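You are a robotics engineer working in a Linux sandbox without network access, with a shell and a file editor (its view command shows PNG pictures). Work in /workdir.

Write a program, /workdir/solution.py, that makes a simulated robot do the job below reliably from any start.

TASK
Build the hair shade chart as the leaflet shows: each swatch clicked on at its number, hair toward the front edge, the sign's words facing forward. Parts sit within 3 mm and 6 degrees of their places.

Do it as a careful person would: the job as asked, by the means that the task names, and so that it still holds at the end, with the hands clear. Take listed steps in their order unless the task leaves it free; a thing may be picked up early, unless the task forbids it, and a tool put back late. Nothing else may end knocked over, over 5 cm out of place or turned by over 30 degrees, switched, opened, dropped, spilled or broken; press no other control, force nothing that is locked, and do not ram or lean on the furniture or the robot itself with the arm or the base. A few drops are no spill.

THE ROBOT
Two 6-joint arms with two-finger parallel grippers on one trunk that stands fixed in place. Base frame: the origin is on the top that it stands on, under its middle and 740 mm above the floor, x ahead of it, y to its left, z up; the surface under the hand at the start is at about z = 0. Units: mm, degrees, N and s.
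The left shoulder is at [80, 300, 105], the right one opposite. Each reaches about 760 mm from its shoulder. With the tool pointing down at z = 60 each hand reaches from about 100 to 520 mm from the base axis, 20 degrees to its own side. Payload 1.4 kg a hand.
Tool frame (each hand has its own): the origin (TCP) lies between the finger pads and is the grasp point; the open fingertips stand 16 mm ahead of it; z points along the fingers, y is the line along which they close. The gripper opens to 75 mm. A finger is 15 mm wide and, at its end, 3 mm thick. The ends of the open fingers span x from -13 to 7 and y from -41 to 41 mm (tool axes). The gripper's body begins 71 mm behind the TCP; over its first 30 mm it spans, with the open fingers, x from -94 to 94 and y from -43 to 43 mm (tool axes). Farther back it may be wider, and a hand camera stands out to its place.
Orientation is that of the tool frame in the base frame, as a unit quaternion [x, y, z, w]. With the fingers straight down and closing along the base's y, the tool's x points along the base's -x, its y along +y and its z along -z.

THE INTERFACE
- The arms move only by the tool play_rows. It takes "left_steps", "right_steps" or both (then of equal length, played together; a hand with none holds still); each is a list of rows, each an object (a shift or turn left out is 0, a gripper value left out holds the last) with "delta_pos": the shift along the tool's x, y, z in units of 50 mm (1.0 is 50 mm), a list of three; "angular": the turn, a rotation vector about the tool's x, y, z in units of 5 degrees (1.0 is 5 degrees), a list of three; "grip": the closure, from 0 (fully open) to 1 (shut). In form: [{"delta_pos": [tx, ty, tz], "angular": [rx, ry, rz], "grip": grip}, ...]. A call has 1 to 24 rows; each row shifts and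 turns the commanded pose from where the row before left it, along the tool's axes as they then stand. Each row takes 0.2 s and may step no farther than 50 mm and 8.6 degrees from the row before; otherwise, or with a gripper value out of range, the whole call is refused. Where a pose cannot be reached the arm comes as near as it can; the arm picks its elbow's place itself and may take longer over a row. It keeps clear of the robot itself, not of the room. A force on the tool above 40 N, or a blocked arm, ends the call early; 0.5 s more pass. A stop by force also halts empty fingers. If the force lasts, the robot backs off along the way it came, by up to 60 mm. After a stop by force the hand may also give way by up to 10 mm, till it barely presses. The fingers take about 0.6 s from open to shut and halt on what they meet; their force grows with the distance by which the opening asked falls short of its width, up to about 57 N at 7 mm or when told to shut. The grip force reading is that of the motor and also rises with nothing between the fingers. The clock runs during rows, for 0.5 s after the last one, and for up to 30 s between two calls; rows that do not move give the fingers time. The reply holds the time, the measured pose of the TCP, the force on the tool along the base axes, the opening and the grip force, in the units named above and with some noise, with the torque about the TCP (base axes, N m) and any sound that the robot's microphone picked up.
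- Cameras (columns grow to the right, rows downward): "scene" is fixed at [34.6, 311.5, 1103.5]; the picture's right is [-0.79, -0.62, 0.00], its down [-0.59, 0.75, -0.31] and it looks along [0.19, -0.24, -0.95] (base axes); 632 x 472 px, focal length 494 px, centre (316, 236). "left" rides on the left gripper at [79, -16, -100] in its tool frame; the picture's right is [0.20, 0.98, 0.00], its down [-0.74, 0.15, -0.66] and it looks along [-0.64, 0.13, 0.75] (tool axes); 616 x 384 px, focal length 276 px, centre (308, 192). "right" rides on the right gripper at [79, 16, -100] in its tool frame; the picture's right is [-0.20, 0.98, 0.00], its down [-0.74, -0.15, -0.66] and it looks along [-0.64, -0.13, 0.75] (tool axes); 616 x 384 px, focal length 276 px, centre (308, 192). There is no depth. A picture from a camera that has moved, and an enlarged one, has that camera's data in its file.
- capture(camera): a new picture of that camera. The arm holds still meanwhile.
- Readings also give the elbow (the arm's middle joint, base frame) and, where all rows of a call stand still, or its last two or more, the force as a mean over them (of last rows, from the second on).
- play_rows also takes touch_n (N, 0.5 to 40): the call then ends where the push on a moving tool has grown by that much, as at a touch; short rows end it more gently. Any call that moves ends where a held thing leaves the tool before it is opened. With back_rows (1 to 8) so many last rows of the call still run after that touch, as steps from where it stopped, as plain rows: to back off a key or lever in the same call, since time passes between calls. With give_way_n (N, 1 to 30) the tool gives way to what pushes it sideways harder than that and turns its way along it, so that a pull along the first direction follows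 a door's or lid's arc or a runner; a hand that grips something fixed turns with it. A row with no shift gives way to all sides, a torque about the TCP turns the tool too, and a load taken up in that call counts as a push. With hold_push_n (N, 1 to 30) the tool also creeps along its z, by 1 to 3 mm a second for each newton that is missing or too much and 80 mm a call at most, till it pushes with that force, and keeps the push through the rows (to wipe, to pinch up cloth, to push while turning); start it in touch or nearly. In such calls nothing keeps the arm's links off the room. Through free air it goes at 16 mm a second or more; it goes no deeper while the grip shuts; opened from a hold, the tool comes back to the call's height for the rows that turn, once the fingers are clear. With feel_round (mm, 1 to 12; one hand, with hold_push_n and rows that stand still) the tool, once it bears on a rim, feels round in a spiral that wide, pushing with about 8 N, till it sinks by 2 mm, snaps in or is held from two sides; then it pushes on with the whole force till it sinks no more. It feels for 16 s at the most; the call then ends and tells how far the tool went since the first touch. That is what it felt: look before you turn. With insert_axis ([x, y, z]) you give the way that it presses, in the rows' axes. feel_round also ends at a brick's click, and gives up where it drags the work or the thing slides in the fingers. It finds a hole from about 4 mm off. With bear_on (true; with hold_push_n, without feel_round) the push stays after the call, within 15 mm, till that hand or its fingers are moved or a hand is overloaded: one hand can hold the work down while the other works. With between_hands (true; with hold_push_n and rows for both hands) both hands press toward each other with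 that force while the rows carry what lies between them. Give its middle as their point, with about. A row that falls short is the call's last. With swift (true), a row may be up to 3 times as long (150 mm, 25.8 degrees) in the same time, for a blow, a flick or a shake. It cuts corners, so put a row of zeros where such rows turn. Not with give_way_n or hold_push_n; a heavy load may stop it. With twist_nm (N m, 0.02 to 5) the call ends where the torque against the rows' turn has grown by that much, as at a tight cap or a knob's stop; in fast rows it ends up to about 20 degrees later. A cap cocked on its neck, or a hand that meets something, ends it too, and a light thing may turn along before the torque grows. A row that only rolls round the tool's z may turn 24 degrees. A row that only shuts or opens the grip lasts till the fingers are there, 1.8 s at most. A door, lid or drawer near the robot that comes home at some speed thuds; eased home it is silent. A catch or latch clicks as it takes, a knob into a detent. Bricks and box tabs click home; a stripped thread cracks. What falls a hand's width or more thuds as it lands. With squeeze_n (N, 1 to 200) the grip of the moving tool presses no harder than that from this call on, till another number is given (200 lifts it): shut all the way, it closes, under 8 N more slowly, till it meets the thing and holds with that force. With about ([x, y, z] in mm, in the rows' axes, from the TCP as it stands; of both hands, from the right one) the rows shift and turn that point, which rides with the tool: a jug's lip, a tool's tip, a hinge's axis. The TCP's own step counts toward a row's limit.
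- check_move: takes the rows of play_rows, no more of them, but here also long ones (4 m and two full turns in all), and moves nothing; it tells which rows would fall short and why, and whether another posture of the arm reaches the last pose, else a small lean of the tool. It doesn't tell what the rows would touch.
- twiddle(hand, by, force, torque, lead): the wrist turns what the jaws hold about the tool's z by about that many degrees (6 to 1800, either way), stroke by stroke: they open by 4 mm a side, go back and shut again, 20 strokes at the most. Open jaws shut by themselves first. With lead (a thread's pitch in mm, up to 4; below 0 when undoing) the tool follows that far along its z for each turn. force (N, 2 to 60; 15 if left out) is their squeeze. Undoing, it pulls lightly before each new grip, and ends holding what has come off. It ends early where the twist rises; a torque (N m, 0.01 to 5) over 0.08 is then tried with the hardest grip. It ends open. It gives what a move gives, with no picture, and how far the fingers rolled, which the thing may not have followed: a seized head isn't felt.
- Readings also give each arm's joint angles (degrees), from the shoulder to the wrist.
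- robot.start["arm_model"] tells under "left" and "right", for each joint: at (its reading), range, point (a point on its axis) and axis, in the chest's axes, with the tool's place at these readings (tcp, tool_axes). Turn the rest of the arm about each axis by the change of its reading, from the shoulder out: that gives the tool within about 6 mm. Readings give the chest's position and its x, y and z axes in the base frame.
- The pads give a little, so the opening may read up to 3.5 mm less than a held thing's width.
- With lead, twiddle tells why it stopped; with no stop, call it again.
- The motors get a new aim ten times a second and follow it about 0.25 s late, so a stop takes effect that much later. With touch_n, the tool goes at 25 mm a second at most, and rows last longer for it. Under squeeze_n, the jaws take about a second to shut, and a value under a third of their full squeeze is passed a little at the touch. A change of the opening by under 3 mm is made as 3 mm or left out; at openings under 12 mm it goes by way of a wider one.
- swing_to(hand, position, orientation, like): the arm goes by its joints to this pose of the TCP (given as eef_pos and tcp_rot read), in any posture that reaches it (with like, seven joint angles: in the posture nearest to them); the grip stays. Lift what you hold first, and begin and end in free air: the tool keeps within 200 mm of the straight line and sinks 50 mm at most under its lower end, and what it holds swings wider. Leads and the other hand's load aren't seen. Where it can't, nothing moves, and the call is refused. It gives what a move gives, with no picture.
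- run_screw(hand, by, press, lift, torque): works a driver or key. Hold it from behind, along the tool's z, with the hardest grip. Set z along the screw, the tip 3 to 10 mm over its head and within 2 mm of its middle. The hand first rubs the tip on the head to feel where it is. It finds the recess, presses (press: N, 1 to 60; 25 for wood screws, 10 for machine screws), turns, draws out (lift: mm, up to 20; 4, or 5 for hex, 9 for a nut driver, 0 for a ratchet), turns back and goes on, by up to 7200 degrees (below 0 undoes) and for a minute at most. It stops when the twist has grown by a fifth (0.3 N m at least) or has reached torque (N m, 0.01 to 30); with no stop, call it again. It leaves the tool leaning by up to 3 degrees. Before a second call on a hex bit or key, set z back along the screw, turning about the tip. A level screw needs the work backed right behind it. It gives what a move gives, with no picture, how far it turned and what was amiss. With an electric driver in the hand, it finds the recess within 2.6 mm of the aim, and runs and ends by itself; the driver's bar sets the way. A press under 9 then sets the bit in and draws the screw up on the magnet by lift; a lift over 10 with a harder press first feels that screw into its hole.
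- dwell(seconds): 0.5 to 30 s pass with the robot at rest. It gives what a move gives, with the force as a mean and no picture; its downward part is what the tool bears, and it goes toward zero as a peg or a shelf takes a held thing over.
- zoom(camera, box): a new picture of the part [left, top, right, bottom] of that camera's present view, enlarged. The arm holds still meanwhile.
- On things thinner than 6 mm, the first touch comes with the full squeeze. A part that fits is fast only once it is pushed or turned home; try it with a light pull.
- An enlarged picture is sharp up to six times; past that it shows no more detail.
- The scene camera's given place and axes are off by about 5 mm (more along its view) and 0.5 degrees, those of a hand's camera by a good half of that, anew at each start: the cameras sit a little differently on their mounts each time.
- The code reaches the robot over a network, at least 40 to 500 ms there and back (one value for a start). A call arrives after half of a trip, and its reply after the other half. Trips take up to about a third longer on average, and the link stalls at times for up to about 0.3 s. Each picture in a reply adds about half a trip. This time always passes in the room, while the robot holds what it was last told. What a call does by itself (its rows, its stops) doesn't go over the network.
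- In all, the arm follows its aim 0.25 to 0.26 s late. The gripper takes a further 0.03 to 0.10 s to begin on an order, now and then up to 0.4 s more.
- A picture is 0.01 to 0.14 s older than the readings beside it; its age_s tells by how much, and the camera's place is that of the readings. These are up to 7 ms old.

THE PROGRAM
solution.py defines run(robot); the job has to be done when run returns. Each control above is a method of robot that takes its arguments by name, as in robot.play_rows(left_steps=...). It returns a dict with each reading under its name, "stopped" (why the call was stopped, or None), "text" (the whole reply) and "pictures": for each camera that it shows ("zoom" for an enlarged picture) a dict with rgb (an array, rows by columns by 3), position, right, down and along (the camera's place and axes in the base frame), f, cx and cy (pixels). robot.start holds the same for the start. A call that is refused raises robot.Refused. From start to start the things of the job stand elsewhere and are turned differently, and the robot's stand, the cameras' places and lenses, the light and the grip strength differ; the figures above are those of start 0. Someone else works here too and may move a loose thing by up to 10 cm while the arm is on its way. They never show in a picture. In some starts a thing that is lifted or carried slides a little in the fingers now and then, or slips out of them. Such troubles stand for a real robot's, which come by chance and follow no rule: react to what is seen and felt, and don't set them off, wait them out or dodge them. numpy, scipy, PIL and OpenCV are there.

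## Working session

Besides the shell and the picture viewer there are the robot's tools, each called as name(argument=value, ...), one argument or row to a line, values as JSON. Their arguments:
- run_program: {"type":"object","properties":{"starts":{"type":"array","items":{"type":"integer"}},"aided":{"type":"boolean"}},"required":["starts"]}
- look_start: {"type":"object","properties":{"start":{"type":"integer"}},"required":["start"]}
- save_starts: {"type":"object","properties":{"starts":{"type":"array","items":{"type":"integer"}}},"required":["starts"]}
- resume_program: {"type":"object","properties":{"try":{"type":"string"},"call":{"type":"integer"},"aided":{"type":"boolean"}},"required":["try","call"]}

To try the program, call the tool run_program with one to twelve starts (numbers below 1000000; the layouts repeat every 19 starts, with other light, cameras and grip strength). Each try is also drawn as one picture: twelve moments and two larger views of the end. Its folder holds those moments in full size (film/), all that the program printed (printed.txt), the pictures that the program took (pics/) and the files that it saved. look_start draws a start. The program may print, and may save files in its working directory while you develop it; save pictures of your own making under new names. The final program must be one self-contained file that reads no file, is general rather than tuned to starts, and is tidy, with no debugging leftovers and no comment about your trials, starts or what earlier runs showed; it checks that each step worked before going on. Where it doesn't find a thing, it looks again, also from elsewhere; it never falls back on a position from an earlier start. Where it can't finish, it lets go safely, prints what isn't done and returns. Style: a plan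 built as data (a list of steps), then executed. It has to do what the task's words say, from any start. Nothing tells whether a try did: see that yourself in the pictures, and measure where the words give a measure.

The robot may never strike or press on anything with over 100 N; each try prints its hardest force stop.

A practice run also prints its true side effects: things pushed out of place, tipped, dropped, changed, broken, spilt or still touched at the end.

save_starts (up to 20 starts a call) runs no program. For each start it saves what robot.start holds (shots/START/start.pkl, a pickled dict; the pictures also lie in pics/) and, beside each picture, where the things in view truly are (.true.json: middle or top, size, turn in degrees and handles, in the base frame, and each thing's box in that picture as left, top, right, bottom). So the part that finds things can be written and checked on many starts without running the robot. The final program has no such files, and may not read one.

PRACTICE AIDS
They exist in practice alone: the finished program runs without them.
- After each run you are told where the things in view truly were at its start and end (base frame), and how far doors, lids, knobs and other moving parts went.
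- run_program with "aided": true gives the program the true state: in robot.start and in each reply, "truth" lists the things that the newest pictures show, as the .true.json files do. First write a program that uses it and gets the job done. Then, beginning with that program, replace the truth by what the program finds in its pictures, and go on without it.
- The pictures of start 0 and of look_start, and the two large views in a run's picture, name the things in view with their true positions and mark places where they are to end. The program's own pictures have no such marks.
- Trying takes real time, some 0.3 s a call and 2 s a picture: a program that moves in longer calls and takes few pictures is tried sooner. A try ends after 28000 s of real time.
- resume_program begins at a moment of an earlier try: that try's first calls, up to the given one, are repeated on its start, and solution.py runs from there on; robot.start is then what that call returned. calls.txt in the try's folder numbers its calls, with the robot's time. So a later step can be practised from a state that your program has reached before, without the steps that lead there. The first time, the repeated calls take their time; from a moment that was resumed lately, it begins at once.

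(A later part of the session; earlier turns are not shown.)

```bash
cd /workdir && cat src/e_find.py src/f_arm.py
```

```text
# ---------------------------------------------------------------- finding things

TABLE = np.array([[70, -600], [660, 680]])


class Relief:
    """The height of the table and of some (shape, pose) pairs on it, in cells of a millimetre."""

    ORIGIN, SIZE = np.array([-100, -700]), np.array([900, 1450])

    def __init__(self, parts):
        heights = np.zeros(self.SIZE, np.float32)
        for shape, T in parts:
            for box in shape.boxes:
                corners = app(T, grid(*box))
                cells = corners[:, :2] - self.ORIGIN
                lo = np.clip(cells.min(0), 0, self.SIZE - 1).astype(int)
                hi = np.clip(cells.max(0) + 2, lo + 1, self.SIZE).astype(int)
                mask = np.zeros(hi - lo, np.uint8)
                cv2.fillConvexPoly(mask, cv2.convexHull(np.rint(cells - lo)[:, ::-1].astype(np.int32)), 1)
                x, y = np.ogrid[lo[0]:hi[0], lo[1]:hi[1]]
                top = np.full(mask.shape, corners[:, 2].max())
                for n in (T[:3, :3] * np.sign(T[2, :3])).T[np.abs(T[2, :3]) > 0.3]:
                    top = np.minimum(top, ((corners @ n).max() - n[:2] @ self.ORIGIN - n[0] * x - n[1] * y) / n[2])
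                heights[x, y] = np.maximum(heights[x, y], top * mask)
        self.maps = {0: (10 * heights).astype(np.int16)}

    def under(self, P, margin=0):
        """The greatest height within a margin of each point."""
        if margin not in self.maps:
            self.maps[margin] = cv2.dilate(self.maps[0], cv2.getStructuringElement(cv2.MORPH_ELLIPSE, (2 * margin + 1,) * 2))
        ij = np.clip(P[..., :2] - self.ORIGIN + 0.5, 0, self.SIZE - 1).astype(int)
        return self.maps[margin][ij[..., 0], ij[..., 1]] / 10

    def clearance(self, P, margin):
        return (P[..., 2] - self.under(P, margin)).min(-1)


def rested(thing, T, floor, eye):
    """The poses in which a level thing, seen from an eye, may be at rest on what lies under it: level, or tipped over an edge."""
    centre = app(T, thing.middle)
    P = app(T, grid(*np.linspace(thing.shape.lo + 1e-3, thing.shape.hi - 1e-3, 9).T))
    P = P[P[:, 2] < P[:, 2].min() + 0.1]
    ground = floor.under(centre[:2] + 0.92 * (P[:, :2] - centre[:2]))
    planes = [(z, 0, 0) for z in (ground.max(), *floor.under(centre[:2] + grid([-5, 5], [-5, 5])))]
    if np.ptp(ground) > 1:
        planes.append(linprog([1, 0, 0], -np.c_[np.ones(len(P)), P[:, :2] - centre[:2]], -ground,
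                              bounds=[(None, None)] + [(-0.4, 0.4)] * 2).x)
    foot, ray = np.r_[centre[:2], P[0, 2]], (eye - centre) / (eye - centre)[2]
    return [shift(*(z - foot[2]) * ray) @ turned_about(foot, rotv([dy, -dx, 0])) @ T
            for z, dx, dy in np.unique(np.round(planes, 3), axis=0)]


def is_borne(thing, T, floor):
    """Whether a thing neither sinks into what lies under it nor hangs in the air."""
    P = app(T, np.vstack([coat(box, 0, 5)[:, :3] for box in thing.shape.boxes]))
    inward = 2 * unit((P.mean(0) - P) * (1, 1, 0))
    return floor.clearance(P + inward, 0) > -3 and floor.clearance(P, 1) < 3


def paint_scores(view, thing, R, p):
    """How well the colours of a picture agree with each of many poses."""
    scale = view.f / norm(p.mean(0) - view.T[:3, 3])
    toward = (unit(view.T[:3, 3] - p)[:, None] @ R)[:, 0]
    total = 0
    for colour, points in thing.paint:
        uv = view.project(points[:, :3] @ R.transpose(0, 2, 1) + p[:, None])
        like = np.where(view.shows(uv, 0), view.colours(uv, view.likeness(colour, scale)) / 255, 0.25)
        weight = np.maximum(toward @ points[:, 3:].T, 0) * np.maximum(R[:, 2] @ points[:, 3:].T, 0.35)
        total += np.sqrt(((like * weight).sum(1) + 0.004) / (weight.sum(1) + 0.01))
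    return (total / len(thing.paint)) ** 2


def edge_scores(view, shape, R, p, slack):
    """How near to edges of the picture a shape's own come in each of many poses. The slack is in millimetres."""
    P, D, N1, N2, _ = np.split(np.random.default_rng(0).permutation(shape.edges)[:70], [3, 6, 9, 12], axis=1)
    uv, ahead = (view.project(Q @ R.transpose(0, 2, 1) + p[:, None]) for Q in (P, P + D))
    toward = (unit(view.T[:3, 3] - p)[:, None] @ R)[:, 0]
    width = 1.5 + slack * view.f / norm(view.T[:3, 3] - p)[:, None]
    near = np.maximum(0, 1 - view.edge_gaps(uv, (ahead - uv)[..., ::-1] * [-1, 1]) / width)
    weight = np.maximum(toward @ N1.T, toward @ N2.T) > 0
    return (np.where(view.shows(uv), near, 0.15) * weight).sum(1) / (weight.sum(1) + 1)


def guesses(view, thing, area, stance, floor, keep):
    """Level poses within an area at which the picture has a thing's colours and edges, the best first."""
    rng = np.random.default_rng(0)
    lift, centre = -(thing.shape.corners @ stance[2]).min(), thing.shape.boxes[0].mean(1)
    reach = norm(thing.shape.hi - thing.shape.lo) / 2
    stride = 2 + 0.08 * reach

    def poses(X):
        R = Rotation.from_rotvec(np.outer(X[:, 2], UP), degrees=True).as_matrix() @ stance
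        return R, np.c_[X[:, :2] - (R @ centre)[:, :2], lift + floor.under(X)]

    def best_apart(X, scores, count):
        kept = []
        for _ in range(count):
            kept.append(X[scores.argmax()])
            dx, dy, turn = (X - kept[-1]).T
            away = np.hypot(dx, dy)
            scores = scores - 0.015 * (away < reach) - 3 * ((away < 1.5 * stride) & (np.cos(np.radians(turn)) > 0.94))
        return np.array(kept)

    def proposals(colour, points, count):
        chance = (view.colours(spots, view.likeness(colour, scale)) / 255) ** 4 * view.shows(spots) + 1e-15
        uv = spots[rng.choice(len(spots), count, p=chance / chance.sum())]
        X = np.c_[view.onto(uv, 15)[:, :2], rng.uniform(-1, 1, count) * thing.swivel]
        R, p = poses(X)
        point = (R @ points[rng.integers(len(points), size=count), :3, None])[:, :, 0] + p
        X[:, :2] = np.clip(X[:, :2] + (view.onto(uv, point[:, 2:]) - point)[:, :2], *area)
        return X

    spots = view.project(np.c_[rng.uniform(*area, (100000, 2)), np.full(100000, 15)])
    scale = view.f / norm(np.r_[area.mean(0), 0] - view.T[:3, 3])
    X = np.vstack([proposals(colour, points, 8000 // len(thing.paint[:2])) for colour, points in thing.paint[:2]])
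    scores = paint_scores(view, thing, *poses(X))
    for spread, parents in ((1, 16), (0.6, 12), (0.4, 6), (0.25, 3), (0.12, 2)):
        X = best_apart(X, scores, parents * keep)
        noise = rng.normal(size=(len(X), 40, 3)) * (stride, stride, np.degrees(stride / reach))
        X = np.vstack([X, (X[:, None] + spread * noise).reshape(-1, 3)])
        R, p = poses(X)
        scores = paint_scores(view, thing, R, p) + edge_scores(view, thing.shape, R, p, 0.6 * spread * stride)
    return [pose(R, p) for R, p in zip(*poses(best_apart(X, scores, keep)))]


class Sighting:
    """A thing's pose as fitted to a view, with the evidence of colours, edges and fine detail."""

    def __init__(self, view, thing, T, sigma, blockers=(), axes=None, tries=300):
        border = 3 * max(sigma[:3]) * view.f / norm(T[:3, 3] - view.T[:3, 3]) + 15
        self.view = view.around(app(T, thing.shape.corners), border)
        frame = pose(None, app(T, thing.shape.boxes[0].mean(1))) if axes is None else axes
        self.fit = fit([self.view], [(thing.shape, T)], frame, sigma, blockers, tries, 3)
        self.T, self.edges = self.fit.move @ T, self.fit.score
        self.paint, self.marks = self.looks_like(thing)
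        self.score = self.paint + self.edges + 0.5 * self.marks
        eye = view.T[:3, 3]
        self.shown = self.fit.count / (1 + len(thing.shape.outline(app(inv(self.T), eye))[0]))
        belied = sum(norm(app(self.T, thing.middle) - point) < 12 and norm(eye - source) < 40 for point, source in thing.mirages)
        self.evidence = self.score - thing.proof - 0.4 * belied - 2 * max(0, 0.25 - self.shown)

    def looks_like(self, thing):
        return (paint_scores(self.view, thing, self.T[None, :3, :3], self.T[None, :3, 3])[0],
                max(thing.marks(self.view, self.T @ twin) for twin in thing.twins()))


def search(view, thing, area, floor, blockers=(), keep=6):
    """The likeliest sighting of a thing within an area."""
    found, loose = [], 1.5 + 0.012 * norm(thing.shape.hi - thing.shape.lo)

    def consider(T, sigma, tries=300, doubt=0.0):
        seen = Sighting(view, thing, T, sigma, blockers, tries=tries)
        seen.evidence -= doubt + (0.15 if thing.pinches and not is_borne(thing, seen.T, floor) else 0)
        found.append(seen)
        found.sort(key=lambda seen: -seen.evidence)

    for tried, stance in enumerate(thing.stances, 1):
        for guess in guesses(view, thing, area, stance, floor, keep):
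            for T in rested(thing, guess, floor, view.T[:3, 3]) if thing.pinches else [guess]:
                consider(T, (loose, loose, 0, 0, 0, 18 / loose), doubt=0.1 * (tried > thing.usual))
            if found[0].evidence > 0.35:
                break
        if tried >= thing.usual and found[0].evidence > 0.25:
            return found[0]
    for T in [seen.T for seen in found[:3]] + [thing.T] if thing.pinches else ():
        if T is not None:
            consider(T, (3, 3, 2, *[24 / loose] * 3), 2000, 0.1)
    return found[0]


# ---------------------------------------------------------------- the arms

PINCH = np.array([-1, 0, 11])
# A finger's sections from its tip on: z, x from, x to, thickness.
FINGER = np.array([(16, -3, 5, 3), (13, -9, 7.4, 3), (6, -14, 7.4, 3.4), (-4.5, -21, 7, 4), (-11, -26, 7.5, 6.3), (-18, -30, 8, 8.5),
                   (-25, -35, 8.5, 11), (-32, -40, 9, 13), (-42, -47, 10, 16), (-53, -54, 13, 21), (-65, -62, 16, 26)])
BODY = np.vstack([grid(np.linspace(-94, 94, 10), np.linspace(-45, 45, 6), [-71]), grid([-94, -50, 0], [-58, 58], [-71, -100]),
                  grid([60, 85, 108], [-40, -20, 0, 20, 40], [-78, -120]), grid([-85, -5], [-40, 0, 40], [-170, -260])])
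REST = np.array([-35, 0, 95, 65, 90, 0.0])
HIDEOUTS = [np.r_[turn, bends] for turn in (-135, -112, -90, -68) for bends in ((35, 45, 80, 90, 0.0), REST[1:])]
STIFFNESS = np.radians([80, 80, 80, 10, 10, 10]) * 1000
SLACK, LAG = np.array([0.3, 0.35, 0.35, 0.5, 0.5, 0.5]), np.array([0.12, 0.33, 0.33, 0.28, 0.25, 0.2])


def finger_points(width):
    return np.vstack([grid(np.linspace(x0, x1, 4), [s * width / 2, s * (width / 2 + thick)], [z])
                      for s in (-1, 1) for z, x0, x1, thick in FINGER])


def finger_shape(width):
    outline = ([(10.3, 17.1, -45), (7, 4, -4.5), (7.4, 3, 12)], [(5.1, 0, 16), (-2.9, 0, 16)], [(-8.9, 0, 13), (-40, 0, -32)])
    return Shape([], soft=[(0, 1, 0, 1, -301, -300)], step=1.5,
                 lines=[([(x, s * (width / 2 + y), z) for x, y, z in line], (1, 0, 0)) for s in (-1, 1) for line in outline])


class Chain:
    """Kinematics of an arm with six joints: turn, three bends, a sideways bend and roll."""

    def __init__(self, model, chest):
        q, self.limits, P = (np.delete(np.array(model[key], float), 2, 0) for key in ("at", "range", "point"))
        P += chest
        self.side, self.foot = np.sign(model["axis"][0][2]), np.r_[P[0, :2], 0]
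        r, _, z = ((P - self.foot) @ Rz(self.side * q[0])).T
        plane = z + 1j * r
        self.shoulder, self.upper, self.fore = plane[1], abs(plane[2] - plane[1]), abs(plane[3] - plane[2])
        self.kink = np.degrees(np.angle(plane[3] - plane[2])) - q[1] - q[2]
        self.wrist = ((plane[4] - plane[3]) / np.exp(1j * np.radians(q[1:4].sum()))).real
        self.tip = np.zeros(3)
        self.tip = app(inv(self.fk(q)), np.add(model["tcp"], chest))

    def joints(self, q):
        """Shoulder, elbow and the two wrist points."""
        slope = np.radians(np.cumsum(q[..., 1:4], -1) + (0, self.kink, 0))
        links = np.exp(1j * slope) * (self.upper, self.fore, self.wrist)
        plane = self.shoulder + np.cumsum(np.concatenate([0 * links[..., :1], links], -1), -1)
        turn = np.radians(self.side * q[..., :1])
        return self.foot + np.stack([plane.imag * np.cos(turn), plane.imag * np.sin(turn), plane.real], -1)

    def fk(self, q):
        arm = np.stack([self.side * q[..., 0], q[..., 1:4].sum(-1), self.side * (q[..., 4] - 90)], -1)
        roll = Rotation.from_rotvec(self.side * q[..., 5:] * UP, degrees=True)
        T = np.tile(np.eye(4), q.shape[:-1] + (1, 1))
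        T[..., :3, :3] = (Rotation.from_euler("ZYX", arm, degrees=True) * roll).as_matrix()
        T[..., :3, 3] = self.joints(q)[..., 3, :] + T[..., :3, :3] @ self.tip
        return T

    def ik(self, T):
        """Joint angles for poses. Out of reach, the elbow comes out straight."""
        R = T[..., :3, :3]
        x, y, z = np.moveaxis(T[..., :3, 3] - R @ self.tip - self.foot, -1, 0)
        turn = np.arctan2(y, x)
        c, s = np.cos(turn)[..., None], np.sin(turn)[..., None]
        out, across = c * R[..., 0, :] + s * R[..., 1, :], c * R[..., 1, :] - s * R[..., 0, :]
        pitch = np.arctan2(out[..., 2], R[..., 2, 2]) % (2 * np.pi)
        span = z + 1j * np.hypot(x, y) - self.wrist * np.exp(1j * pitch) - self.shoulder
        bend = np.arccos(np.clip((abs(span) ** 2 - self.upper ** 2 - self.fore ** 2) / (2 * self.upper * self.fore), -1, 1))
        lift, elbow = np.angle(span / (self.upper + self.fore * np.exp(1j * bend))), bend - np.radians(self.kink)
        return np.degrees(np.stack([self.side * turn, lift, elbow, pitch - lift - elbow,
                                    np.pi / 2 - self.side * np.arcsin(np.clip(across[..., 2], -1, 1)),
                                    self.side * np.arctan2(across[..., 0], across[..., 1])], -1))

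    def room(self, q):
        """Degrees left to the nearest joint limit; a nearly straight elbow counts as one."""
        return np.minimum(np.minimum(q - self.limits[:, 0], self.limits[:, 1] - q).min(-1), (q[..., 2] + self.kink - 10) / 3)

    def jacobian(self, q):
        """The tool's twist, in its own axes, for a degree of each joint."""
        return np.array([to_twist(T) for T in inv(self.fk(q)) @ self.fk(q + 0.01 * np.eye(6))]).T / 0.01


class Correction:
    """Where the tool truly is for given joint readings, learnt from pictures by a Kalman filter.

    The state holds the stand's offset, each joint's offset and sag, and a smooth remainder at the tool.
    """

    WAVES = 40

    def __init__(self, chain):
        rng = np.random.default_rng(0)
        self.chain, self.phases = chain, rng.uniform(0, 2 * np.pi, self.WAVES)
        self.waves = rng.normal(size=(self.WAVES, 6)) / (25, 30, 50, 40, 40, 70)
        sigma = np.r_[10, 10, 2, 0.3, 0.3, 0.6, np.tile([1.8, 0.4, 0.4, 0.4, 0.4], 6), 1, 1, 1, 0.3, 0.3, 0.3,
                      np.tile([1.5, 1.5, 1, 0.3, 0.3, 0.3], self.WAVES) * np.sqrt(2 / self.WAVES)]
        self.x, self.P = np.zeros(len(sigma)), np.diag(sigma ** 2)

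    def terms(self, q):
        loads = np.r_[1, np.sin(np.radians(np.r_[np.cumsum(q[1:4]), q[4] - 90]))]
        return loads, np.r_[1, np.cos(self.waves @ q + self.phases)]

    def errors(self, q):
        loads, waves = self.terms(q)
        return from_twist(self.x[:6]), self.x[6:36].reshape(6, 5) @ loads, from_twist(waves @ self.x[36:].reshape(-1, 6))

    def tool(self, q):
        stand, offsets, rest = self.errors(q)
        return stand @ self.chain.fk(q + offsets) @ rest

    def readings(self, T, near):
        """The joint readings that go with true poses, taking the errors as they are near some readings."""
        stand, offsets, rest = self.errors(near)
        return self.chain.ik(inv(stand) @ T @ inv(rest)) - offsets

    def slopes(self, q):
        T, (loads, waves) = self.tool(q), self.terms(q)
        stand = np.array([to_twist(inv(T) @ from_twist(d) @ T) for d in 0.01 * np.eye(6)]).T / 0.01
        return np.c_[stand, np.kron(self.chain.jacobian(q + self.errors(q)[1]), loads), np.kron(waves, np.eye(6))]

    def doubt(self, q):
        H = self.slopes(q)
        return H @ self.P @ H.T

    def learn(self, q, T, cov):
        before, noise = self.x, 4 * cov + np.diag([0.4, 0.4, 0.4, 0.12, 0.12, 0.12]) ** 2
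        for _ in range(2):
            H = self.slopes(q)
            gain = self.P @ H.T @ inv(H @ self.P @ H.T + noise)
            self.x = before + gain @ (to_twist(inv(self.tool(q)) @ T) + H @ (self.x - before))
        self.P = self.P - gain @ H @ self.P


class Setback(Exception):
    """A move did not do what it should."""


class Link:
    """The robot, with its latest readings and how often it was stopped. Clicks are put down to the part being worked on."""

    def __init__(self, robot):
        self.robot, self.state, self.stops, self.work = robot, robot.start, 0, None

    def call(self, name, **arguments):
        try:
            reply = getattr(self.robot, name)(**arguments)
        except self.robot.Refused as refusal:
            raise Setback(f"{name} was refused: {refusal}") from refusal
        called(name, arguments, reply)  #D
        if "left_eef_pos" in reply:
            self.state = reply
        snapped, popped = (str(reply.get("heard")).rfind(sound) for sound in ("snap", "pop"))
        if self.work and snapped != popped:
            self.work.clicked = snapped > popped
        if reply.get("stopped") or "out of reach" in reply["text"]:
            self.stops += 1
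            raise Setback(reply.get("stopped") or "the arm fell short")
        return reply

    def view(self, camera, zoom=1):
        """A camera's view, put together from enlarged pictures wherever it shows the table."""
        whole = self.call("capture", camera=camera)["pictures"][camera]
        view = View(whole)
        if zoom == 1:
            return view
        tile, uv = view.size / zoom, np.clip(view.project(grid(*np.linspace(*TABLE, 20).T, [0, 80])), 1, view.size - 1)
        cells = np.unique((uv - uv.min(0)) // (tile - 3), axis=0)
        boxes = [np.r_[start, start + tile].tolist() for start in np.minimum(uv.min(0) + cells * (tile - 3), view.size - tile)]
        return View(stitch(whole, [self.call("zoom", camera=camera, box=box)["pictures"]["zoom"] for box in boxes], zoom))


class Arm:
    """One arm. Joint angles are always as read; poses of the tool are always true ones."""

    def __init__(self, link, hand):
        self.link, self.hand = link, hand
        self.chain = Chain(link.state["arm_model"][hand], link.state["chest position"])
        self.correction, self.fix = Correction(self.chain), np.eye(4)
        self.aim, self.droop, self.anchored = self.q, np.zeros(6), None
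        self.held = self.hold = self.first_hold = self.taken_at = None
        view = View(link.state["pictures"][hand])
        view.T = inv(self.read_pose) @ view.T
        fingers = fit([view], [(finger_shape(self.width), np.eye(4))], shift(*view.T[:3, 3]), (2.5, 2.5, 2.5, 0.15, 0.15, 0.15))
        self.mount = inv(fingers.move) @ view.T if fingers.score > 0.5 else view.T

    def reading(self, name):
        return np.array(self.link.state[f"{self.hand}_{name}"], float)

    @property
    def read_pose(self):
        return pose(Rotation.from_quat(self.reading("tcp_rot")).as_matrix(), self.reading("eef_pos"))

    @property
    def q(self):
        return self.chain.ik(self.read_pose)

    @property
    def width(self):
        return float(self.reading("gripper_width"))

    @property
    def tool(self):
        return self.correction.tool(self.q) @ self.fix

    def angles(self, T):
        q = self.q
        for _ in range(3):
            q = self.correction.readings(T @ inv(self.fix), q)
        return q

    def push(self, force, at):
        """How far the joints' aims must lead for a force at a point."""
        T = self.tool
        wrench = np.r_[force @ T[:3, :3], np.degrees(1) ** -1 * np.cross(at - T[:3, 3], force) @ T[:3, :3]]
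        return np.degrees(self.chain.jacobian(self.q).T @ wrench) / STIFFNESS

    def anchor(self):
        """Rows are steps from the commanded pose, which a stop shifts. This sets it to a known one again."""
        if self.anchored != self.link.stops or gap(self.chain.fk(self.aim), self.read_pose)[0] > 15:
            q = self.q
            self.link.call("swing_to", hand=self.hand, position=list(self.reading("eef_pos")),
                           orientation=list(self.reading("tcp_rot")), like=list(self.reading("joint angles")))
            self.aim, self.droop, self.anchored = q, np.zeros(6), self.link.stops

    def play(self, path, width=None):
        """Plays one row for each set of joint angles."""
        limits = self.chain.limits + (0.5, -0.5)
        limits[2, 0] = 5 - self.chain.kink
        aims = [self.aim]
        for q in np.clip(np.array(path) + self.droop, *limits.T):
            distance, angle = gap(self.chain.fk(aims[-1]), self.chain.fk(q))
            aims += list(np.linspace(aims[-1], q, int(max(distance / 48, angle / 8.3)) + 2)[1:])
        poses = self.chain.fk(np.array(aims))
        rows = [{"delta_pos": list(x[:3] / 50), "angular": list(x[3:] / 5)} for x in map(to_twist, inv(poses[:-1]) @ poses[1:])]
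        if width is not None:
            rows[0]["grip"] = float(np.clip(1 - width / 75, 0, 1))
        for first in range(0, len(rows), 24):
            self.link.call("play_rows", **{self.hand + "_steps": rows[first:first + 24]})
        self.aim = aims[-1]

    def paced(self, corners, speed):
        """Rows through some sets of joint angles, at a share of the top speed, with a soft start and end."""
        corners = [self.aim - self.droop] + list(corners)
        fine = np.vstack([np.linspace(a, b, 20) for a, b in zip(corners, corners[1:])])
        poses = self.chain.fk(fine)
        steps = inv(poses[:-1]) @ poses[1:]
        turns = np.degrees(Rotation.from_matrix(steps[:, :3, :3]).magnitude())
        effort = np.r_[0, np.cumsum(np.maximum(norm(steps[:, :3, 3]) / 47, turns / 8.1) + 1e-6)] / speed
        count = np.arange(int(effort[-1] + 2.7))
        marks = np.cumsum(np.minimum(1, 0.37 * (1 + np.minimum(count, count[::-1]))))
        return np.array([np.interp(marks / marks[-1] * effort[-1], effort, joint) for joint in fine.T]).T

    def shaken(self, q):
        """Rows that sway round some joint angles less and less, which leaves no joint stuck by friction."""
        return q + np.outer([1, -0.8, 0.62, -0.48, 0.36, -0.26, 0.17, -0.09, 0], 1.7 * SLACK * (1, 1, -1, 1, 1, 1))

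    def straight(self, poses, speed):
        """Rows along straight lines through some poses, each joint's aim leading by what its friction takes."""
        poses = [self.correction.tool(self.aim - self.droop) @ self.fix, *poses]
        path = self.paced([self.angles(between(A, B, s)) for A, B in zip(poses, poses[1:]) for s in (1 / 3, 2 / 3, 1)], speed)
        trends = itertools.accumulate(np.diff([self.q, *path], axis=0), lambda trend, step: np.clip(trend + step / 0.4, -1, 1),
                                      initial=np.zeros(6))
        return path + LAG * np.array(list(trends))[1:]

    def glide(self, T, speed=0.25, width=None):
        self.play(self.straight([T], speed), width)

    def settle(self, *poses, width=None):
        """Brings the tool to a pose nearby, by way of others, as closely as its friction allows."""
        q = self.angles(poses[-1])
        if self.chain.room(q) < 0:
            raise Setback("it is out of reach")
        path = self.straight(poses, 0.22)[:-1] if gap(self.tool, poses[-1])[0] > 5 else []
        self.play([*path, *self.shaken(q)], width)
        note("   settle", to_twist(inv(poses[-1]) @ self.tool), q - self.q, self.droop)  #D
        distance, miss = gap(self.tool, poses[-1])[0], q - self.q
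        if distance > 9:
            self.anchored = None
            raise Setback("the hand is held up")
        if distance < 4.5:
            self.droop = np.clip(self.droop + 0.8 * miss - 0.45 * np.clip(miss, -0.25, 0.25), -0.9, 0.9)

    def grip(self, width):
        self.play([self.aim - self.droop] * 2, width)

    def mask(self, view, q):
        """Masks the arm, at some joint angles, in another camera's view."""
        joints = np.vstack([self.chain.foot, self.chain.joints(q)])
        for a, b in zip(joints, joints[1:]):
            view.cover(np.vstack([end + grid(*[[-38, 38]] * 3) @ Rz(self.chain.side * q[0]).T for end in (a, b)]))
        view.cover(app(self.correction.tool(q), np.vstack([BODY, finger_points(self.width)])))

    def view(self, zoom=1):
        """A picture of the hand's camera with the gripper masked."""
        view, T = self.link.view(self.hand, zoom), self.tool
        view.T = T @ self.mount
        for finger in np.split(finger_points(self.width), 2):
            view.cover(app(T, finger[finger[:, 2] > -5]), 3 * zoom)
            view.cover(app(T, finger[finger[:, 2] < -4]), 4 * zoom)
        view.cover(app(T, grid([-94, 5], [-60, 60], [-66, -80])), 5 * zoom)
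        return view
```

```bash
cd /workdir && cat src/g_plan.py src/h_eyes.py
```

```text
# ---------------------------------------------------------------- what is where, and how to move it

ROBOT = Shape([], soft=[block(0, 0, 116, 116, 0, 70), block(0, 0, 80, 80, 0, 1000)]
              + [block(60, y, *size) for y in (-300, 300) for size in ((96, 50, 0, 150), (76, 76, 0, 150), (50, 96, 0, 150), (80, 210, 0, 20))])
HOLDER = Shape([], soft=[block(0, y, 30, 16, 0, 14) for y in (-70, 70)])
HOVER = 30


class World:
    def __init__(self, parts):
        self.base, self.leaflet, self.trays = Base("base"), Leaflet("leaflet"), [Tray("left tray"), Tray("right tray")]
        self.parts, self.things = parts, [self.base, *self.trays, self.leaflet, *parts]
        self.fixtures = [(ROBOT, np.eye(4))]

    def shapes(self, things=None, without=None):
        return [(t.shape, t.T) for t in (self.things if things is None else things) if t.T is not None and t is not without]

    def loose(self):
        return [part for part in self.parts if not part.seated]

    def doubtful(self):
        return [thing for thing in self.trays + self.loose() if thing.evidence < 0]

    def chart(self):
        return [self.base] + [part for part in self.parts if part.seated]

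    def untangle(self):
        """Of two parts that seem to take up the same room, dismisses the less certain."""
        for weak, strong in itertools.combinations(sorted(self.loose(), key=lambda part: part.evidence), 2):
            if len(self.shapes([weak, strong])) == 2 and max(weak.share_within(strong), strong.share_within(weak)) > 0.15:
                weak.dismiss()

    def floor(self):
        return Relief(self.shapes(self.trays + self.chart()))

    def relief(self, without=None):
        return Relief(self.shapes(without=without) + self.fixtures)

    def seat(self, thing):
        return self.base.T @ thing.seat

    def in_place(self, thing):
        return thing.T is not None and (np.abs(to_twist(inv(self.seat(thing)) @ thing.T)) < (5.5, 5.5, 4, 7, 7, 7)).all()

    def way_in(self, thing):
        """The poses that a part passes on its way to its seat, from where it first hovers."""
        poses = self.base.T @ np.concatenate([entry.poses for entry in thing.entries])
        return [shift(-1 - thing.entries[0].in_front, 0, 10) @ poses[0], *poses]


class Grips:
    """Ways to hold a thing: the tool's poses in its frame, the widths between the fingers and what each costs."""

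    def __init__(self, thing, skew):
        rows, askew = [], turned_about(PINCH, Rx(skew)) @ shift(z=-0.16 * abs(skew))
        for (point, axis, width, cost), sign, angle in itertools.product(thing.pinches, (1, -1), np.arange(0, 360, thing.grip_step)):
            y = sign * np.eye(3)[axis]
            z = rotv(y * np.radians(angle)) @ np.eye(3)[axis - 1]
            R = np.c_[np.cross(y, z), y, z]
            rows.append((pose(R, point - R @ PINCH) @ askew, width, cost + (skew / 9) ** 2))
        self.poses, self.widths, self.costs = map(np.array, zip(*rows))

    def rate(self, arm, T, others, relief):
        """What it costs an arm to hold the thing at a pose, and to reach some others, in each way; infinite where it can't."""
        cost = np.full(len(self.poses), np.inf)
        tools = T @ self.poses
        ok = np.flatnonzero((tools[:, 2, 2] < -0.3) & (np.abs(tools[:, 2, 1]) < 0.6))
        near = np.clip(arm.chain.ik(pose(Ry(-15) @ DOWN, T[:3, 3])), *arm.chain.limits.T)
        q = arm.correction.readings(np.array([T, *others])[:, None] @ self.poses[ok], near)
        room = arm.chain.room(q).min(0)
        ok, q, room = ok[room > 2], q[0, room > 2], room[room > 2]
        if not len(ok):
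            return cost
        tools = tools[ok]
        fingers = finger_points(2) + np.multiply.outer(self.widths[ok] / 2, np.sign(finger_points(2)) * (0, 1, 0))
        fingers[:, 1::2, 1] += 3.5 * np.sign(fingers[:, 1::2, 1])
        fingers, body = app(tools, fingers), app(tools, BODY)
        tight, close, wide = (relief.clearance(fingers, margin) for margin in (1, 4, 10))
        brushing = sum(relief.clearance(fingers[:, finger_points(2)[:, 2] < -15], margin) < 3 for margin in (4, 10))
        barely, above = (relief.clearance(body, margin) for margin in (1, 10))
        lever = norm((arm.chain.joints(q)[:, 2] - app(tools, PINCH[None])[:, 0])[:, :2])
        value = (self.costs[ok] + 0.08 * np.maximum(0, 8 - room) + (lever / 190) ** 2 + 0.02 * np.maximum(0, q[:, 0] - 70)
                 + 0.25 * (close < 0) + 0.1 * (wide < 0) + 1.5 * brushing + 0.02 * np.clip(20 - above, 0, 20) + 4 * (above < 7))
        cost[ok] = np.where((tight > 0) & (barely > 4), value, np.inf)
        return cost


class Move:
    """Taking a thing with one arm and grip, and setting it down at a pose."""

    def __init__(self, cost, arm, grip, width, target, final):
        self.cost, self.arm, self.grip, self.width, self.target, self.final = cost, arm, grip, width, target, final


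def headroom(thing, T, tool):
    """How far a tool at a thing must rise for its fingers to pass over it."""
    return max(HOVER, app(T, thing.shape.corners)[:, 2].max() - app(tool, PINCH)[2] + 16)


def resting_places(thing, rests, relief, middle):
    """Free, level poses, well within the table's ends, at which a thing can be set down to be taken anew, with their costs."""
    spots = grid(np.arange(110, 520, 12), np.arange(-520, 620, 12))
    level = relief.under(spots)
    anchors = np.r_[grid([130, 330], [-440, -170, 330, 480]), [(140, -40), (140, 70), (230, -140), (330, -300), thing.T[:2, 3]]]
    places = []
    for stance, yaw in itertools.product(rests, range(0, 360, 20)):
        T = pose(Rz(yaw) @ stance)
        T[:3, 3] = -np.r_[app(T, thing.middle)[:2], app(T, thing.shape.corners)[:, 2].min()]
        size = thing.shape.hi - thing.shape.lo
        foot = app(T, grid(*(np.linspace(lo, lo + s, int(s / 16) + 2) for lo, s in zip(thing.shape.lo, size))))
        foot = spots[:, None] + foot[foot[:, 2] < 0.1, :2]
        free = ((relief.under(foot) == level[:, None]) & (relief.under(foot, 10) == level[:, None])).all(1) & (level < 8)
        free &= (np.abs(foot[..., 1] - middle[1]) < 510).all(1)
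        roomy = (relief.under(foot, 18) == level[:, None]).all(1)
        if free.any():
            for k in np.unique((norm(spots - anchors[:, None]) + 1e6 * ~free + 40 * ~roomy).argmin(1)):
                places.append((shift(*spots[k], level[k]) @ T, 0.1 * ~roomy[k] + 0.1 * (level[k] == 0) + norm(spots[k] - thing.T[:2, 3]) / 3000))
    return places


def next_move(world, arms, thing):
    """The first move of the cheapest way to a thing's seat, by way of resting places if need be."""
    relief, skewed, seat = world.relief(thing), [Grips(thing, skew) for skew in thing.skews], world.seat(thing)
    grips = skewed[0]

    def rate(T, others=None, ways=grips):
        return np.concatenate([ways.rate(arm, T, others or [shift(z=HOVER) @ T], relief) for arm in arms])

    def move(costs, targets):
        row, column = np.unravel_index(costs.argmin(), costs.shape)
        hand, k = divmod(column, len(grips.poses))
        return Move(costs.min(), arms[hand], skewed[takings[:, column].argmin()].poses[k], grips.widths[k], targets[row], row == 0)

    takings = np.array([rate(thing.T, ways=ways) for ways in skewed])
    taking, seating = takings.min(0), rate(seat, world.way_in(thing))
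    for blunder in thing.blunders:
        alike = (grips.poses[:, :3, :3] * blunder.grip[:3, :3]).sum((1, 2)) > 2.95
        taking += np.concatenate([(arm is blunder.arm) * (0.2 + 0.5 * alike) for arm in arms])
    best = move((taking + seating)[None], [seat])
    for rests in thing.rests[:1], thing.rests:
        if not best.cost > taking.min() + thing.rest_fee + (0.2 if len(rests) == 1 else 1.8):
            break
        places = resting_places(thing, rests, relief, world.base.T[:3, 3])
        fees = np.array([thing.rest_fee + fee for _, fee in places]).reshape(-1, 1)
        there = np.array([rate(T) for T, _ in places]).reshape(len(places), len(seating))
        from_grip = seating
        for _ in range(4):
            from_place = fees + (there + from_grip).min(1, keepdims=True)
            from_grip = np.minimum(from_grip, (there + from_place).min(0, initial=np.inf))
        best = move(taking + np.vstack([seating, there + from_place]), [seat] + [T for T, _ in places])
    return best if np.isfinite(best.cost) else None


def route(arm, goal, relief, width):
    """Joint angles to pass through, so that the hand and its load stay above everything on the way."""
    points = np.vstack([finger_points(arm.width), finger_points(width), BODY])
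    if arm.held:
        points = np.vstack([points] + [app(arm.hold, coat(box, 0, 14)[:, :3]) for box in arm.held.shape.boxes])
    ends, options = np.array([arm.aim - arm.droop, goal]), []
    stand, offsets, rest = arm.correction.errors(goal)
    for tuck, rise in [*itertools.product([0], (0, 2.5, 5, 8, 12, 17)), *itertools.product((0.4, 1), (5, 15, 25))]:
        corners = ends + tuck * (REST - ends) * (0, 1, 1, 1, 1, 0) - rise * np.eye(6)[1]
        free = relief.clearance(app(stand @ arm.chain.fk(np.linspace(*corners, 40) + offsets) @ rest, points), 10)
        options.append((min((free - 13 * np.minimum(1, 0.3 + 3 * np.sin(np.linspace(0, np.pi, 40)))).min(), 0) - 0.3 * len(options), corners))
    return [*max(options, key=lambda option: option[0])[1], goal]


# ---------------------------------------------------------------- looking


def around(point, radius):
    return np.clip(point[:2] + radius * np.array([[-1], [1]]), *TABLE)


class Eyes:
    """Keeps the world up to date from the scene camera and the hands' cameras."""

    def __init__(self, link, arms, world):
        self.link, self.arms, self.world = link, arms, world
        self.levelling, self.scene = None, None

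    def scene_view(self):
        """An enlarged picture of the table from the scene camera, with the arms masked."""
        view = self.link.view("scene", zoom=3)
        if self.levelling is not None:
            view.T = self.levelling @ view.T
        for arm in self.arms:
            arm.mask(view, arm.q)
        return view.around(grid(*TABLE.T, [0, 80]))

    def find(self, view, thing, area):
        """Looks for a better sighting of something that stands on the bare table."""
        seen = search(view, thing, area, Relief([]), self.world.shapes(self.world.parts), keep=15)
        note("  find", thing.name, seen.T[:3, 3], round(yaw_of(seen.T)), round(tilt_of(seen.T)), np.array([seen.paint, seen.edges, seen.shown, seen.evidence]))  #D
        if seen.evidence > thing.evidence:
            thing.seen_at(seen)

    def find_base(self, view, area):
        base = self.world.base
        base.evidence = UNSEEN
        self.find(view, base, area)
        if base.evidence == UNSEEN:
            raise Setback("the base is not to be seen")

    def find_doubtful(self, view, area):
        """Looks for all that is in doubt: the trays first, since the parts lie on them."""
        world = self.world
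        for tray, side in zip(world.trays, (330, -330)):
            place = app(world.base.T, (0, side, 0))
            if tray.evidence < 0 and area[0, 1] < place[1] < area[1, 1]:
                self.find(view, tray, around(place, 200))
        self.hunt(view, [part for part in world.parts if part in world.doubtful()], area)

    def hunt(self, view, parts, area):
        """Looks for better sightings of some parts. Each is masked for the rest of the search: the best first, the plain posts last."""
        world, floor, sightings = self.world, self.world.floor(), dict.fromkeys(parts)
        known = [part for part in world.parts if part not in parts and part.evidence >= 0]
        misleading = (Swatch, Post) if all(isinstance(part, Post) for part in parts) else (Swatch, Post, Sign, Leaflet)
        view = view.without(world.shapes([thing for thing in [world.leaflet, *known] if isinstance(thing, misleading)]))
        while sightings:
            sightings = {part: seen or search(view, part, area, floor, world.shapes(known)) for part, seen in sightings.items()}
            part = max(sightings, key=lambda part: (not isinstance(part, Post), sightings[part].evidence))
            seen = sightings.pop(part)
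            note("  hunt", part.name, seen.T[:3, 3], round(yaw_of(seen.T)), round(tilt_of(seen.T)), np.array([seen.paint, seen.edges, seen.marks, seen.evidence]))  #D
            if seen.evidence > part.evidence:
                part.clues = []
                part.seen_at(seen)
            if seen.evidence >= 0 and isinstance(part, misleading):
                view = view.without(world.shapes([part]))
                for other, rival in sightings.items():
                    if not view.shows(view.project(app(rival.T, other.shape.boxes.mean(2)))).all():
                        sightings[other] = None if gap(rival.T, seen.T)[0] < 100 else rival
        world.untangle()

    def review(self, view):
        """Refits the trays and loose parts of which a hand has a good view, and dismisses those that it doesn't show."""
        world = self.world
        for thing in world.trays + world.loose():
            if thing.T is None or unit(view.T[:3, 3] - thing.T[:3, 3])[2] < 0.7 or view.shows(view.project(thing.core())).mean() < 0.6:
                continue
            standing = [part for part in world.parts if not isinstance(part, Strip) or thing in world.trays]
            seen = Sighting(view, thing, thing.T, (2, 2, 0, 0, 0, 1.5), world.shapes(standing, thing))
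            note("  review", thing.name, seen.fit.twist, np.array([seen.paint, seen.edges, seen.marks, seen.shown]), thing.T[:3, 3])  #D
            if seen.score < 1 and seen.shown > 0.35:
                thing.dismiss()
            elif seen.evidence > thing.evidence:
                thing.seen_at(seen)

    def confirm(self, view, thing):
        """Whether the scene camera shows a thing, or shows it as well as before. A loose thing's pose follows if it has crept."""
        seen = Sighting(view, thing, thing.T, (2, 2, 0, 0, 0, 1.5), self.world.shapes(self.world.parts, thing))
        note("  confirm", thing.name, seen.fit.twist, np.array([seen.paint, seen.edges, seen.marks]))  #D
        (T, score), thing.glimpse = thing.glimpse, (thing.T, seen.score)
        there = seen.score > (thing.proof_seated if thing.seated else thing.proof - 0.15)
        if there and not thing.seated and max(gap(seen.T, thing.T)) > 2.5:
            thing.T = seen.T
        return there or max(gap(T, thing.T)) < 5 and seen.score > score - 0.2

    def check_chart(self, view):
        """Follows the base if it has moved, and takes back the seats of parts that aren't seen in them."""
        world, base = self.world, self.world.base
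        found = fit([view], world.shapes(world.chart()), base.T, (3, 3, 0, 0, 0, 1))
        note("  chart", found.twist, round(found.score, 2), found.count)  #D
        if found.score > 0.4:
            base.T = found.move @ base.T
        else:
            self.find_base(view, around(base.T[:3, 3], 130))
        for part in world.chart()[1:]:
            part.T = world.seat(part)
        for part in world.chart()[1:]:
            part.seated = self.confirm(view, part)

    def hideout(self, arm):
        """The joint angles at which an arm hides least of the table from the scene camera."""
        def hidden(q):
            view = View(self.link.robot.start["pictures"]["scene"])
            arm.mask(view, q)
            crowded = norm(arm.chain.fk(q)[:3, 3] - view.T[:3, 3]) < 300
            return np.round(crowded - view.shows(view.project(grid(*np.linspace((170, -450), (550, 530), 25).T, [0]))).mean(), 2)

        return min(HIDEOUTS, key=hidden)

    def level(self, view):
        """Finds the base, and corrects the scene camera's height and tilt by its known size."""
        base, eye = self.world.base, shift(*view.T[:3, 3])
        self.find_base(view, TABLE)
        error = fit([view], [(base.shape, base.T)], eye, (40, 40, 4, 0.12, 0.12, 2), tries=0).twist * (0, 0, 1, 1, 1, 0)
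        note("  level", error)  #D
        self.levelling = eye @ inv(eye @ from_twist(error))
        view.T = self.levelling @ view.T
        self.find_base(view, around(base.T[:3, 3], 130))
        self.find(view, self.world.leaflet, around(app(base.T, (265, 0, 0)), (40, 160)))

    def survey(self):
        """Finds everything from the scene camera."""
        world, view = self.world, self.scene_view()
        (self.level if self.levelling is None else self.check_chart)(view)
        for thing in world.trays + [part for part in world.loose() if not world.in_place(part)]:
            if thing.T is not None and not self.confirm(view, thing):
                thing.evidence = min(thing.evidence, -0.05)
        self.find_doubtful(view, TABLE)
        self.scene = view.around(grid(*TABLE.T, [0]))
        snap("survey", self.scene, world.shapes())  #D

    def roughly_align(self, view, tool, doubt):
        """The tool's pose at which its camera's picture agrees best with the scene camera's."""
        rng = np.random.default_rng(0)
        uv = rng.uniform(20, view.size - 20, (1500, 2))
        P = view.onto(uv[view.shows(uv)], 10)
        P[:, 2] = self.world.relief().under(P)
        P = P[(P[:, 2] < 30) & ((P[:, :2] > TABLE[0]) & (P[:, :2] < TABLE[1])).all(1) & self.scene.shows(self.scene.project(P))]
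        root = np.linalg.cholesky(doubt)

        def misses(x, known, seen):
            uv = view.project(app(tool @ inv(from_twist(root @ x)) @ inv(tool), P))
            seen = view.colours(uv, seen)
            return np.r_[((seen - seen.mean(0)) / seen.std() - (known - known.mean(0)) / known.std()).ravel(), x]

        def slopes(x, *pair):
            return np.array([misses(x + d, *pair) - misses(x - d, *pair) for d in 0.03 * np.eye(6)]).T / 0.06

        seeds = [np.zeros(6), *rng.normal(size=(300, 6))]
        for blur in (8, 4, 2):
            known, seen = (cv2.GaussianBlur(v.soft, (0, 0), blur * v.f / np.median(norm(P - v.T[:3, 3]))) for v in (self.scene, view))
            pair = self.scene.colours(self.scene.project(P), known), seen
            seeds = sorted(seeds, key=lambda x: np.abs(misses(x, *pair)).sum())[:blur // 2]
            seeds = [least_squares(misses, x, slopes, args=pair, loss="cauchy", f_scale=0.4, max_nfev=15).x for x in seeds]
        note("  rough", root @ seeds[0])  #D
        return tool @ from_twist(root @ seeds[0])

    def look(self, arm, at_chart=False):
        """Takes a picture with a hand's camera, and learns from known things in it where the hand truly is."""
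        arm.fix = np.eye(4)
        view, tool, doubt = arm.view(), arm.tool, arm.correction.doubt(arm.q)
        sigma = np.sqrt(np.diag(doubt)) + (0.8, 0.8, 0.8, 0.2, 0.2, 0.2)
        rough = norm(sigma[:3]) > 9 or norm(sigma[3:]) > 2.5
        if rough:
            tool = self.roughly_align(view, tool, doubt)
            view.T, sigma = tool @ arm.mount, np.minimum(sigma, (3, 3, 3, 0.8, 0.8, 0.8))
        behind = view.without([(arm.held.shape, tool @ arm.hold)] if arm.held else [], 3)
        landmarks = self.world.chart() if at_chart else self.world.things
        others = self.world.shapes([part for part in self.world.parts if part not in landmarks], arm.held)
        for widen in (1, 2.5):
            found = fit([behind], self.world.shapes(landmarks, arm.held), tool, widen * sigma, others, int(600 * widen ** 2), 3)
            note("  look", arm.hand, at_chart, found.twist, "sigma", widen * sigma, round(found.score, 2), found.count)  #D
            view.placed = found.score > (0.45 if rough else 0.3) + 1 / np.sqrt(found.count + 1)
            if view.placed:
                tool = inv(found.move) @ tool
                arm.correction.learn(arm.q, tool, found.cov)
                arm.fix = inv(arm.correction.tool(arm.q)) @ tool
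                break
        view.T = arm.tool @ arm.mount
        return view

    def examine(self, view, thing):
        """Refines a loose thing's pose from a hand's view, or finds it nearby. It may prove to be another of its kind."""
        world, floor, believed = self.world, self.world.floor(), thing.T
        record("lying", self, view, thing)  #D
        outline = app(believed, thing.shape.corners)
        sink, lean = (0.8, 1) if np.ptp(np.r_[floor.under(outline), floor.under(outline, 4)]) < 1 else (2.5, 3)
        sigma, others = np.array([2.5, 2.5, sink, lean, lean, 2.5]), world.shapes([world.base] + world.parts, thing)
        thing.evidence = UNSEEN
        for widen, sharp in ((1, 0.56), (2.2, 0.7)):
            seen = Sighting(view, thing, believed, widen * sigma, others, tries=int(1000 * widen))
            note("  lying", thing.name, seen.fit.twist, np.array([seen.paint, seen.edges, seen.marks]))  #D
            if seen.edges + 0.25 * seen.evidence > sharp:
                kin = [part for part in world.loose() if type(part) is type(thing)]
                likest = max(kin, key=lambda part: sum(seen.looks_like(part)) + 0.15 * (part is thing))
                likest.seen_at(seen)
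                likest.evidence = 0
                break
        else:
            thing.dismiss()
        snap("lying", view, world.shapes(without=thing), [(thing.shape, seen.T)])  #D
        if thing.small and (thing.evidence < 0 or gap(believed, seen.T)[0] > 5):
            self.hunt(view, [thing], around(believed[:3, 3], 130))
        if thing.evidence == UNSEEN:
            thing.lose()
        if thing.evidence < 0:
            raise Setback("it is not where it seemed to be")

    def in_hand(self, view, arm):
        """Refines how the held thing sits between the fingers, where it may have slid."""
        thing, tool = arm.held, arm.tool
        record("held", self, view, thing, arm)  #D
        T, axes = tool @ arm.first_hold, tool @ shift(*PINCH)
        seen = Sighting(view, thing, T, (1.5, 0.5, 1, 0.4, 1, 0.4), axes=axes)
        note("  in hand", thing.name, seen.fit.twist, np.array([seen.paint, seen.edges, seen.marks]))  #D
        if seen.edges < 0.62:
            slid = Sighting(view, thing, T, (5, 0.5, 5, 0.5, 12, 0.5), axes=axes, tries=1500)
            note("  slid?", thing.name, slid.fit.twist, np.array([slid.paint, slid.edges, slid.marks]))  #D
            if slid.score > seen.score + 0.15:
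                seen, arm.first_hold = slid, inv(tool) @ slid.T
                note("  SLID")  #D
        snap("held", view, self.world.shapes(without=thing), [(thing.shape, seen.T)])  #D
        if seen.edges < 0.35:
            raise Setback("it is not seen between the fingers")
        arm.hold = inv(tool) @ seen.T
        spy(arm, "held")  #D
```

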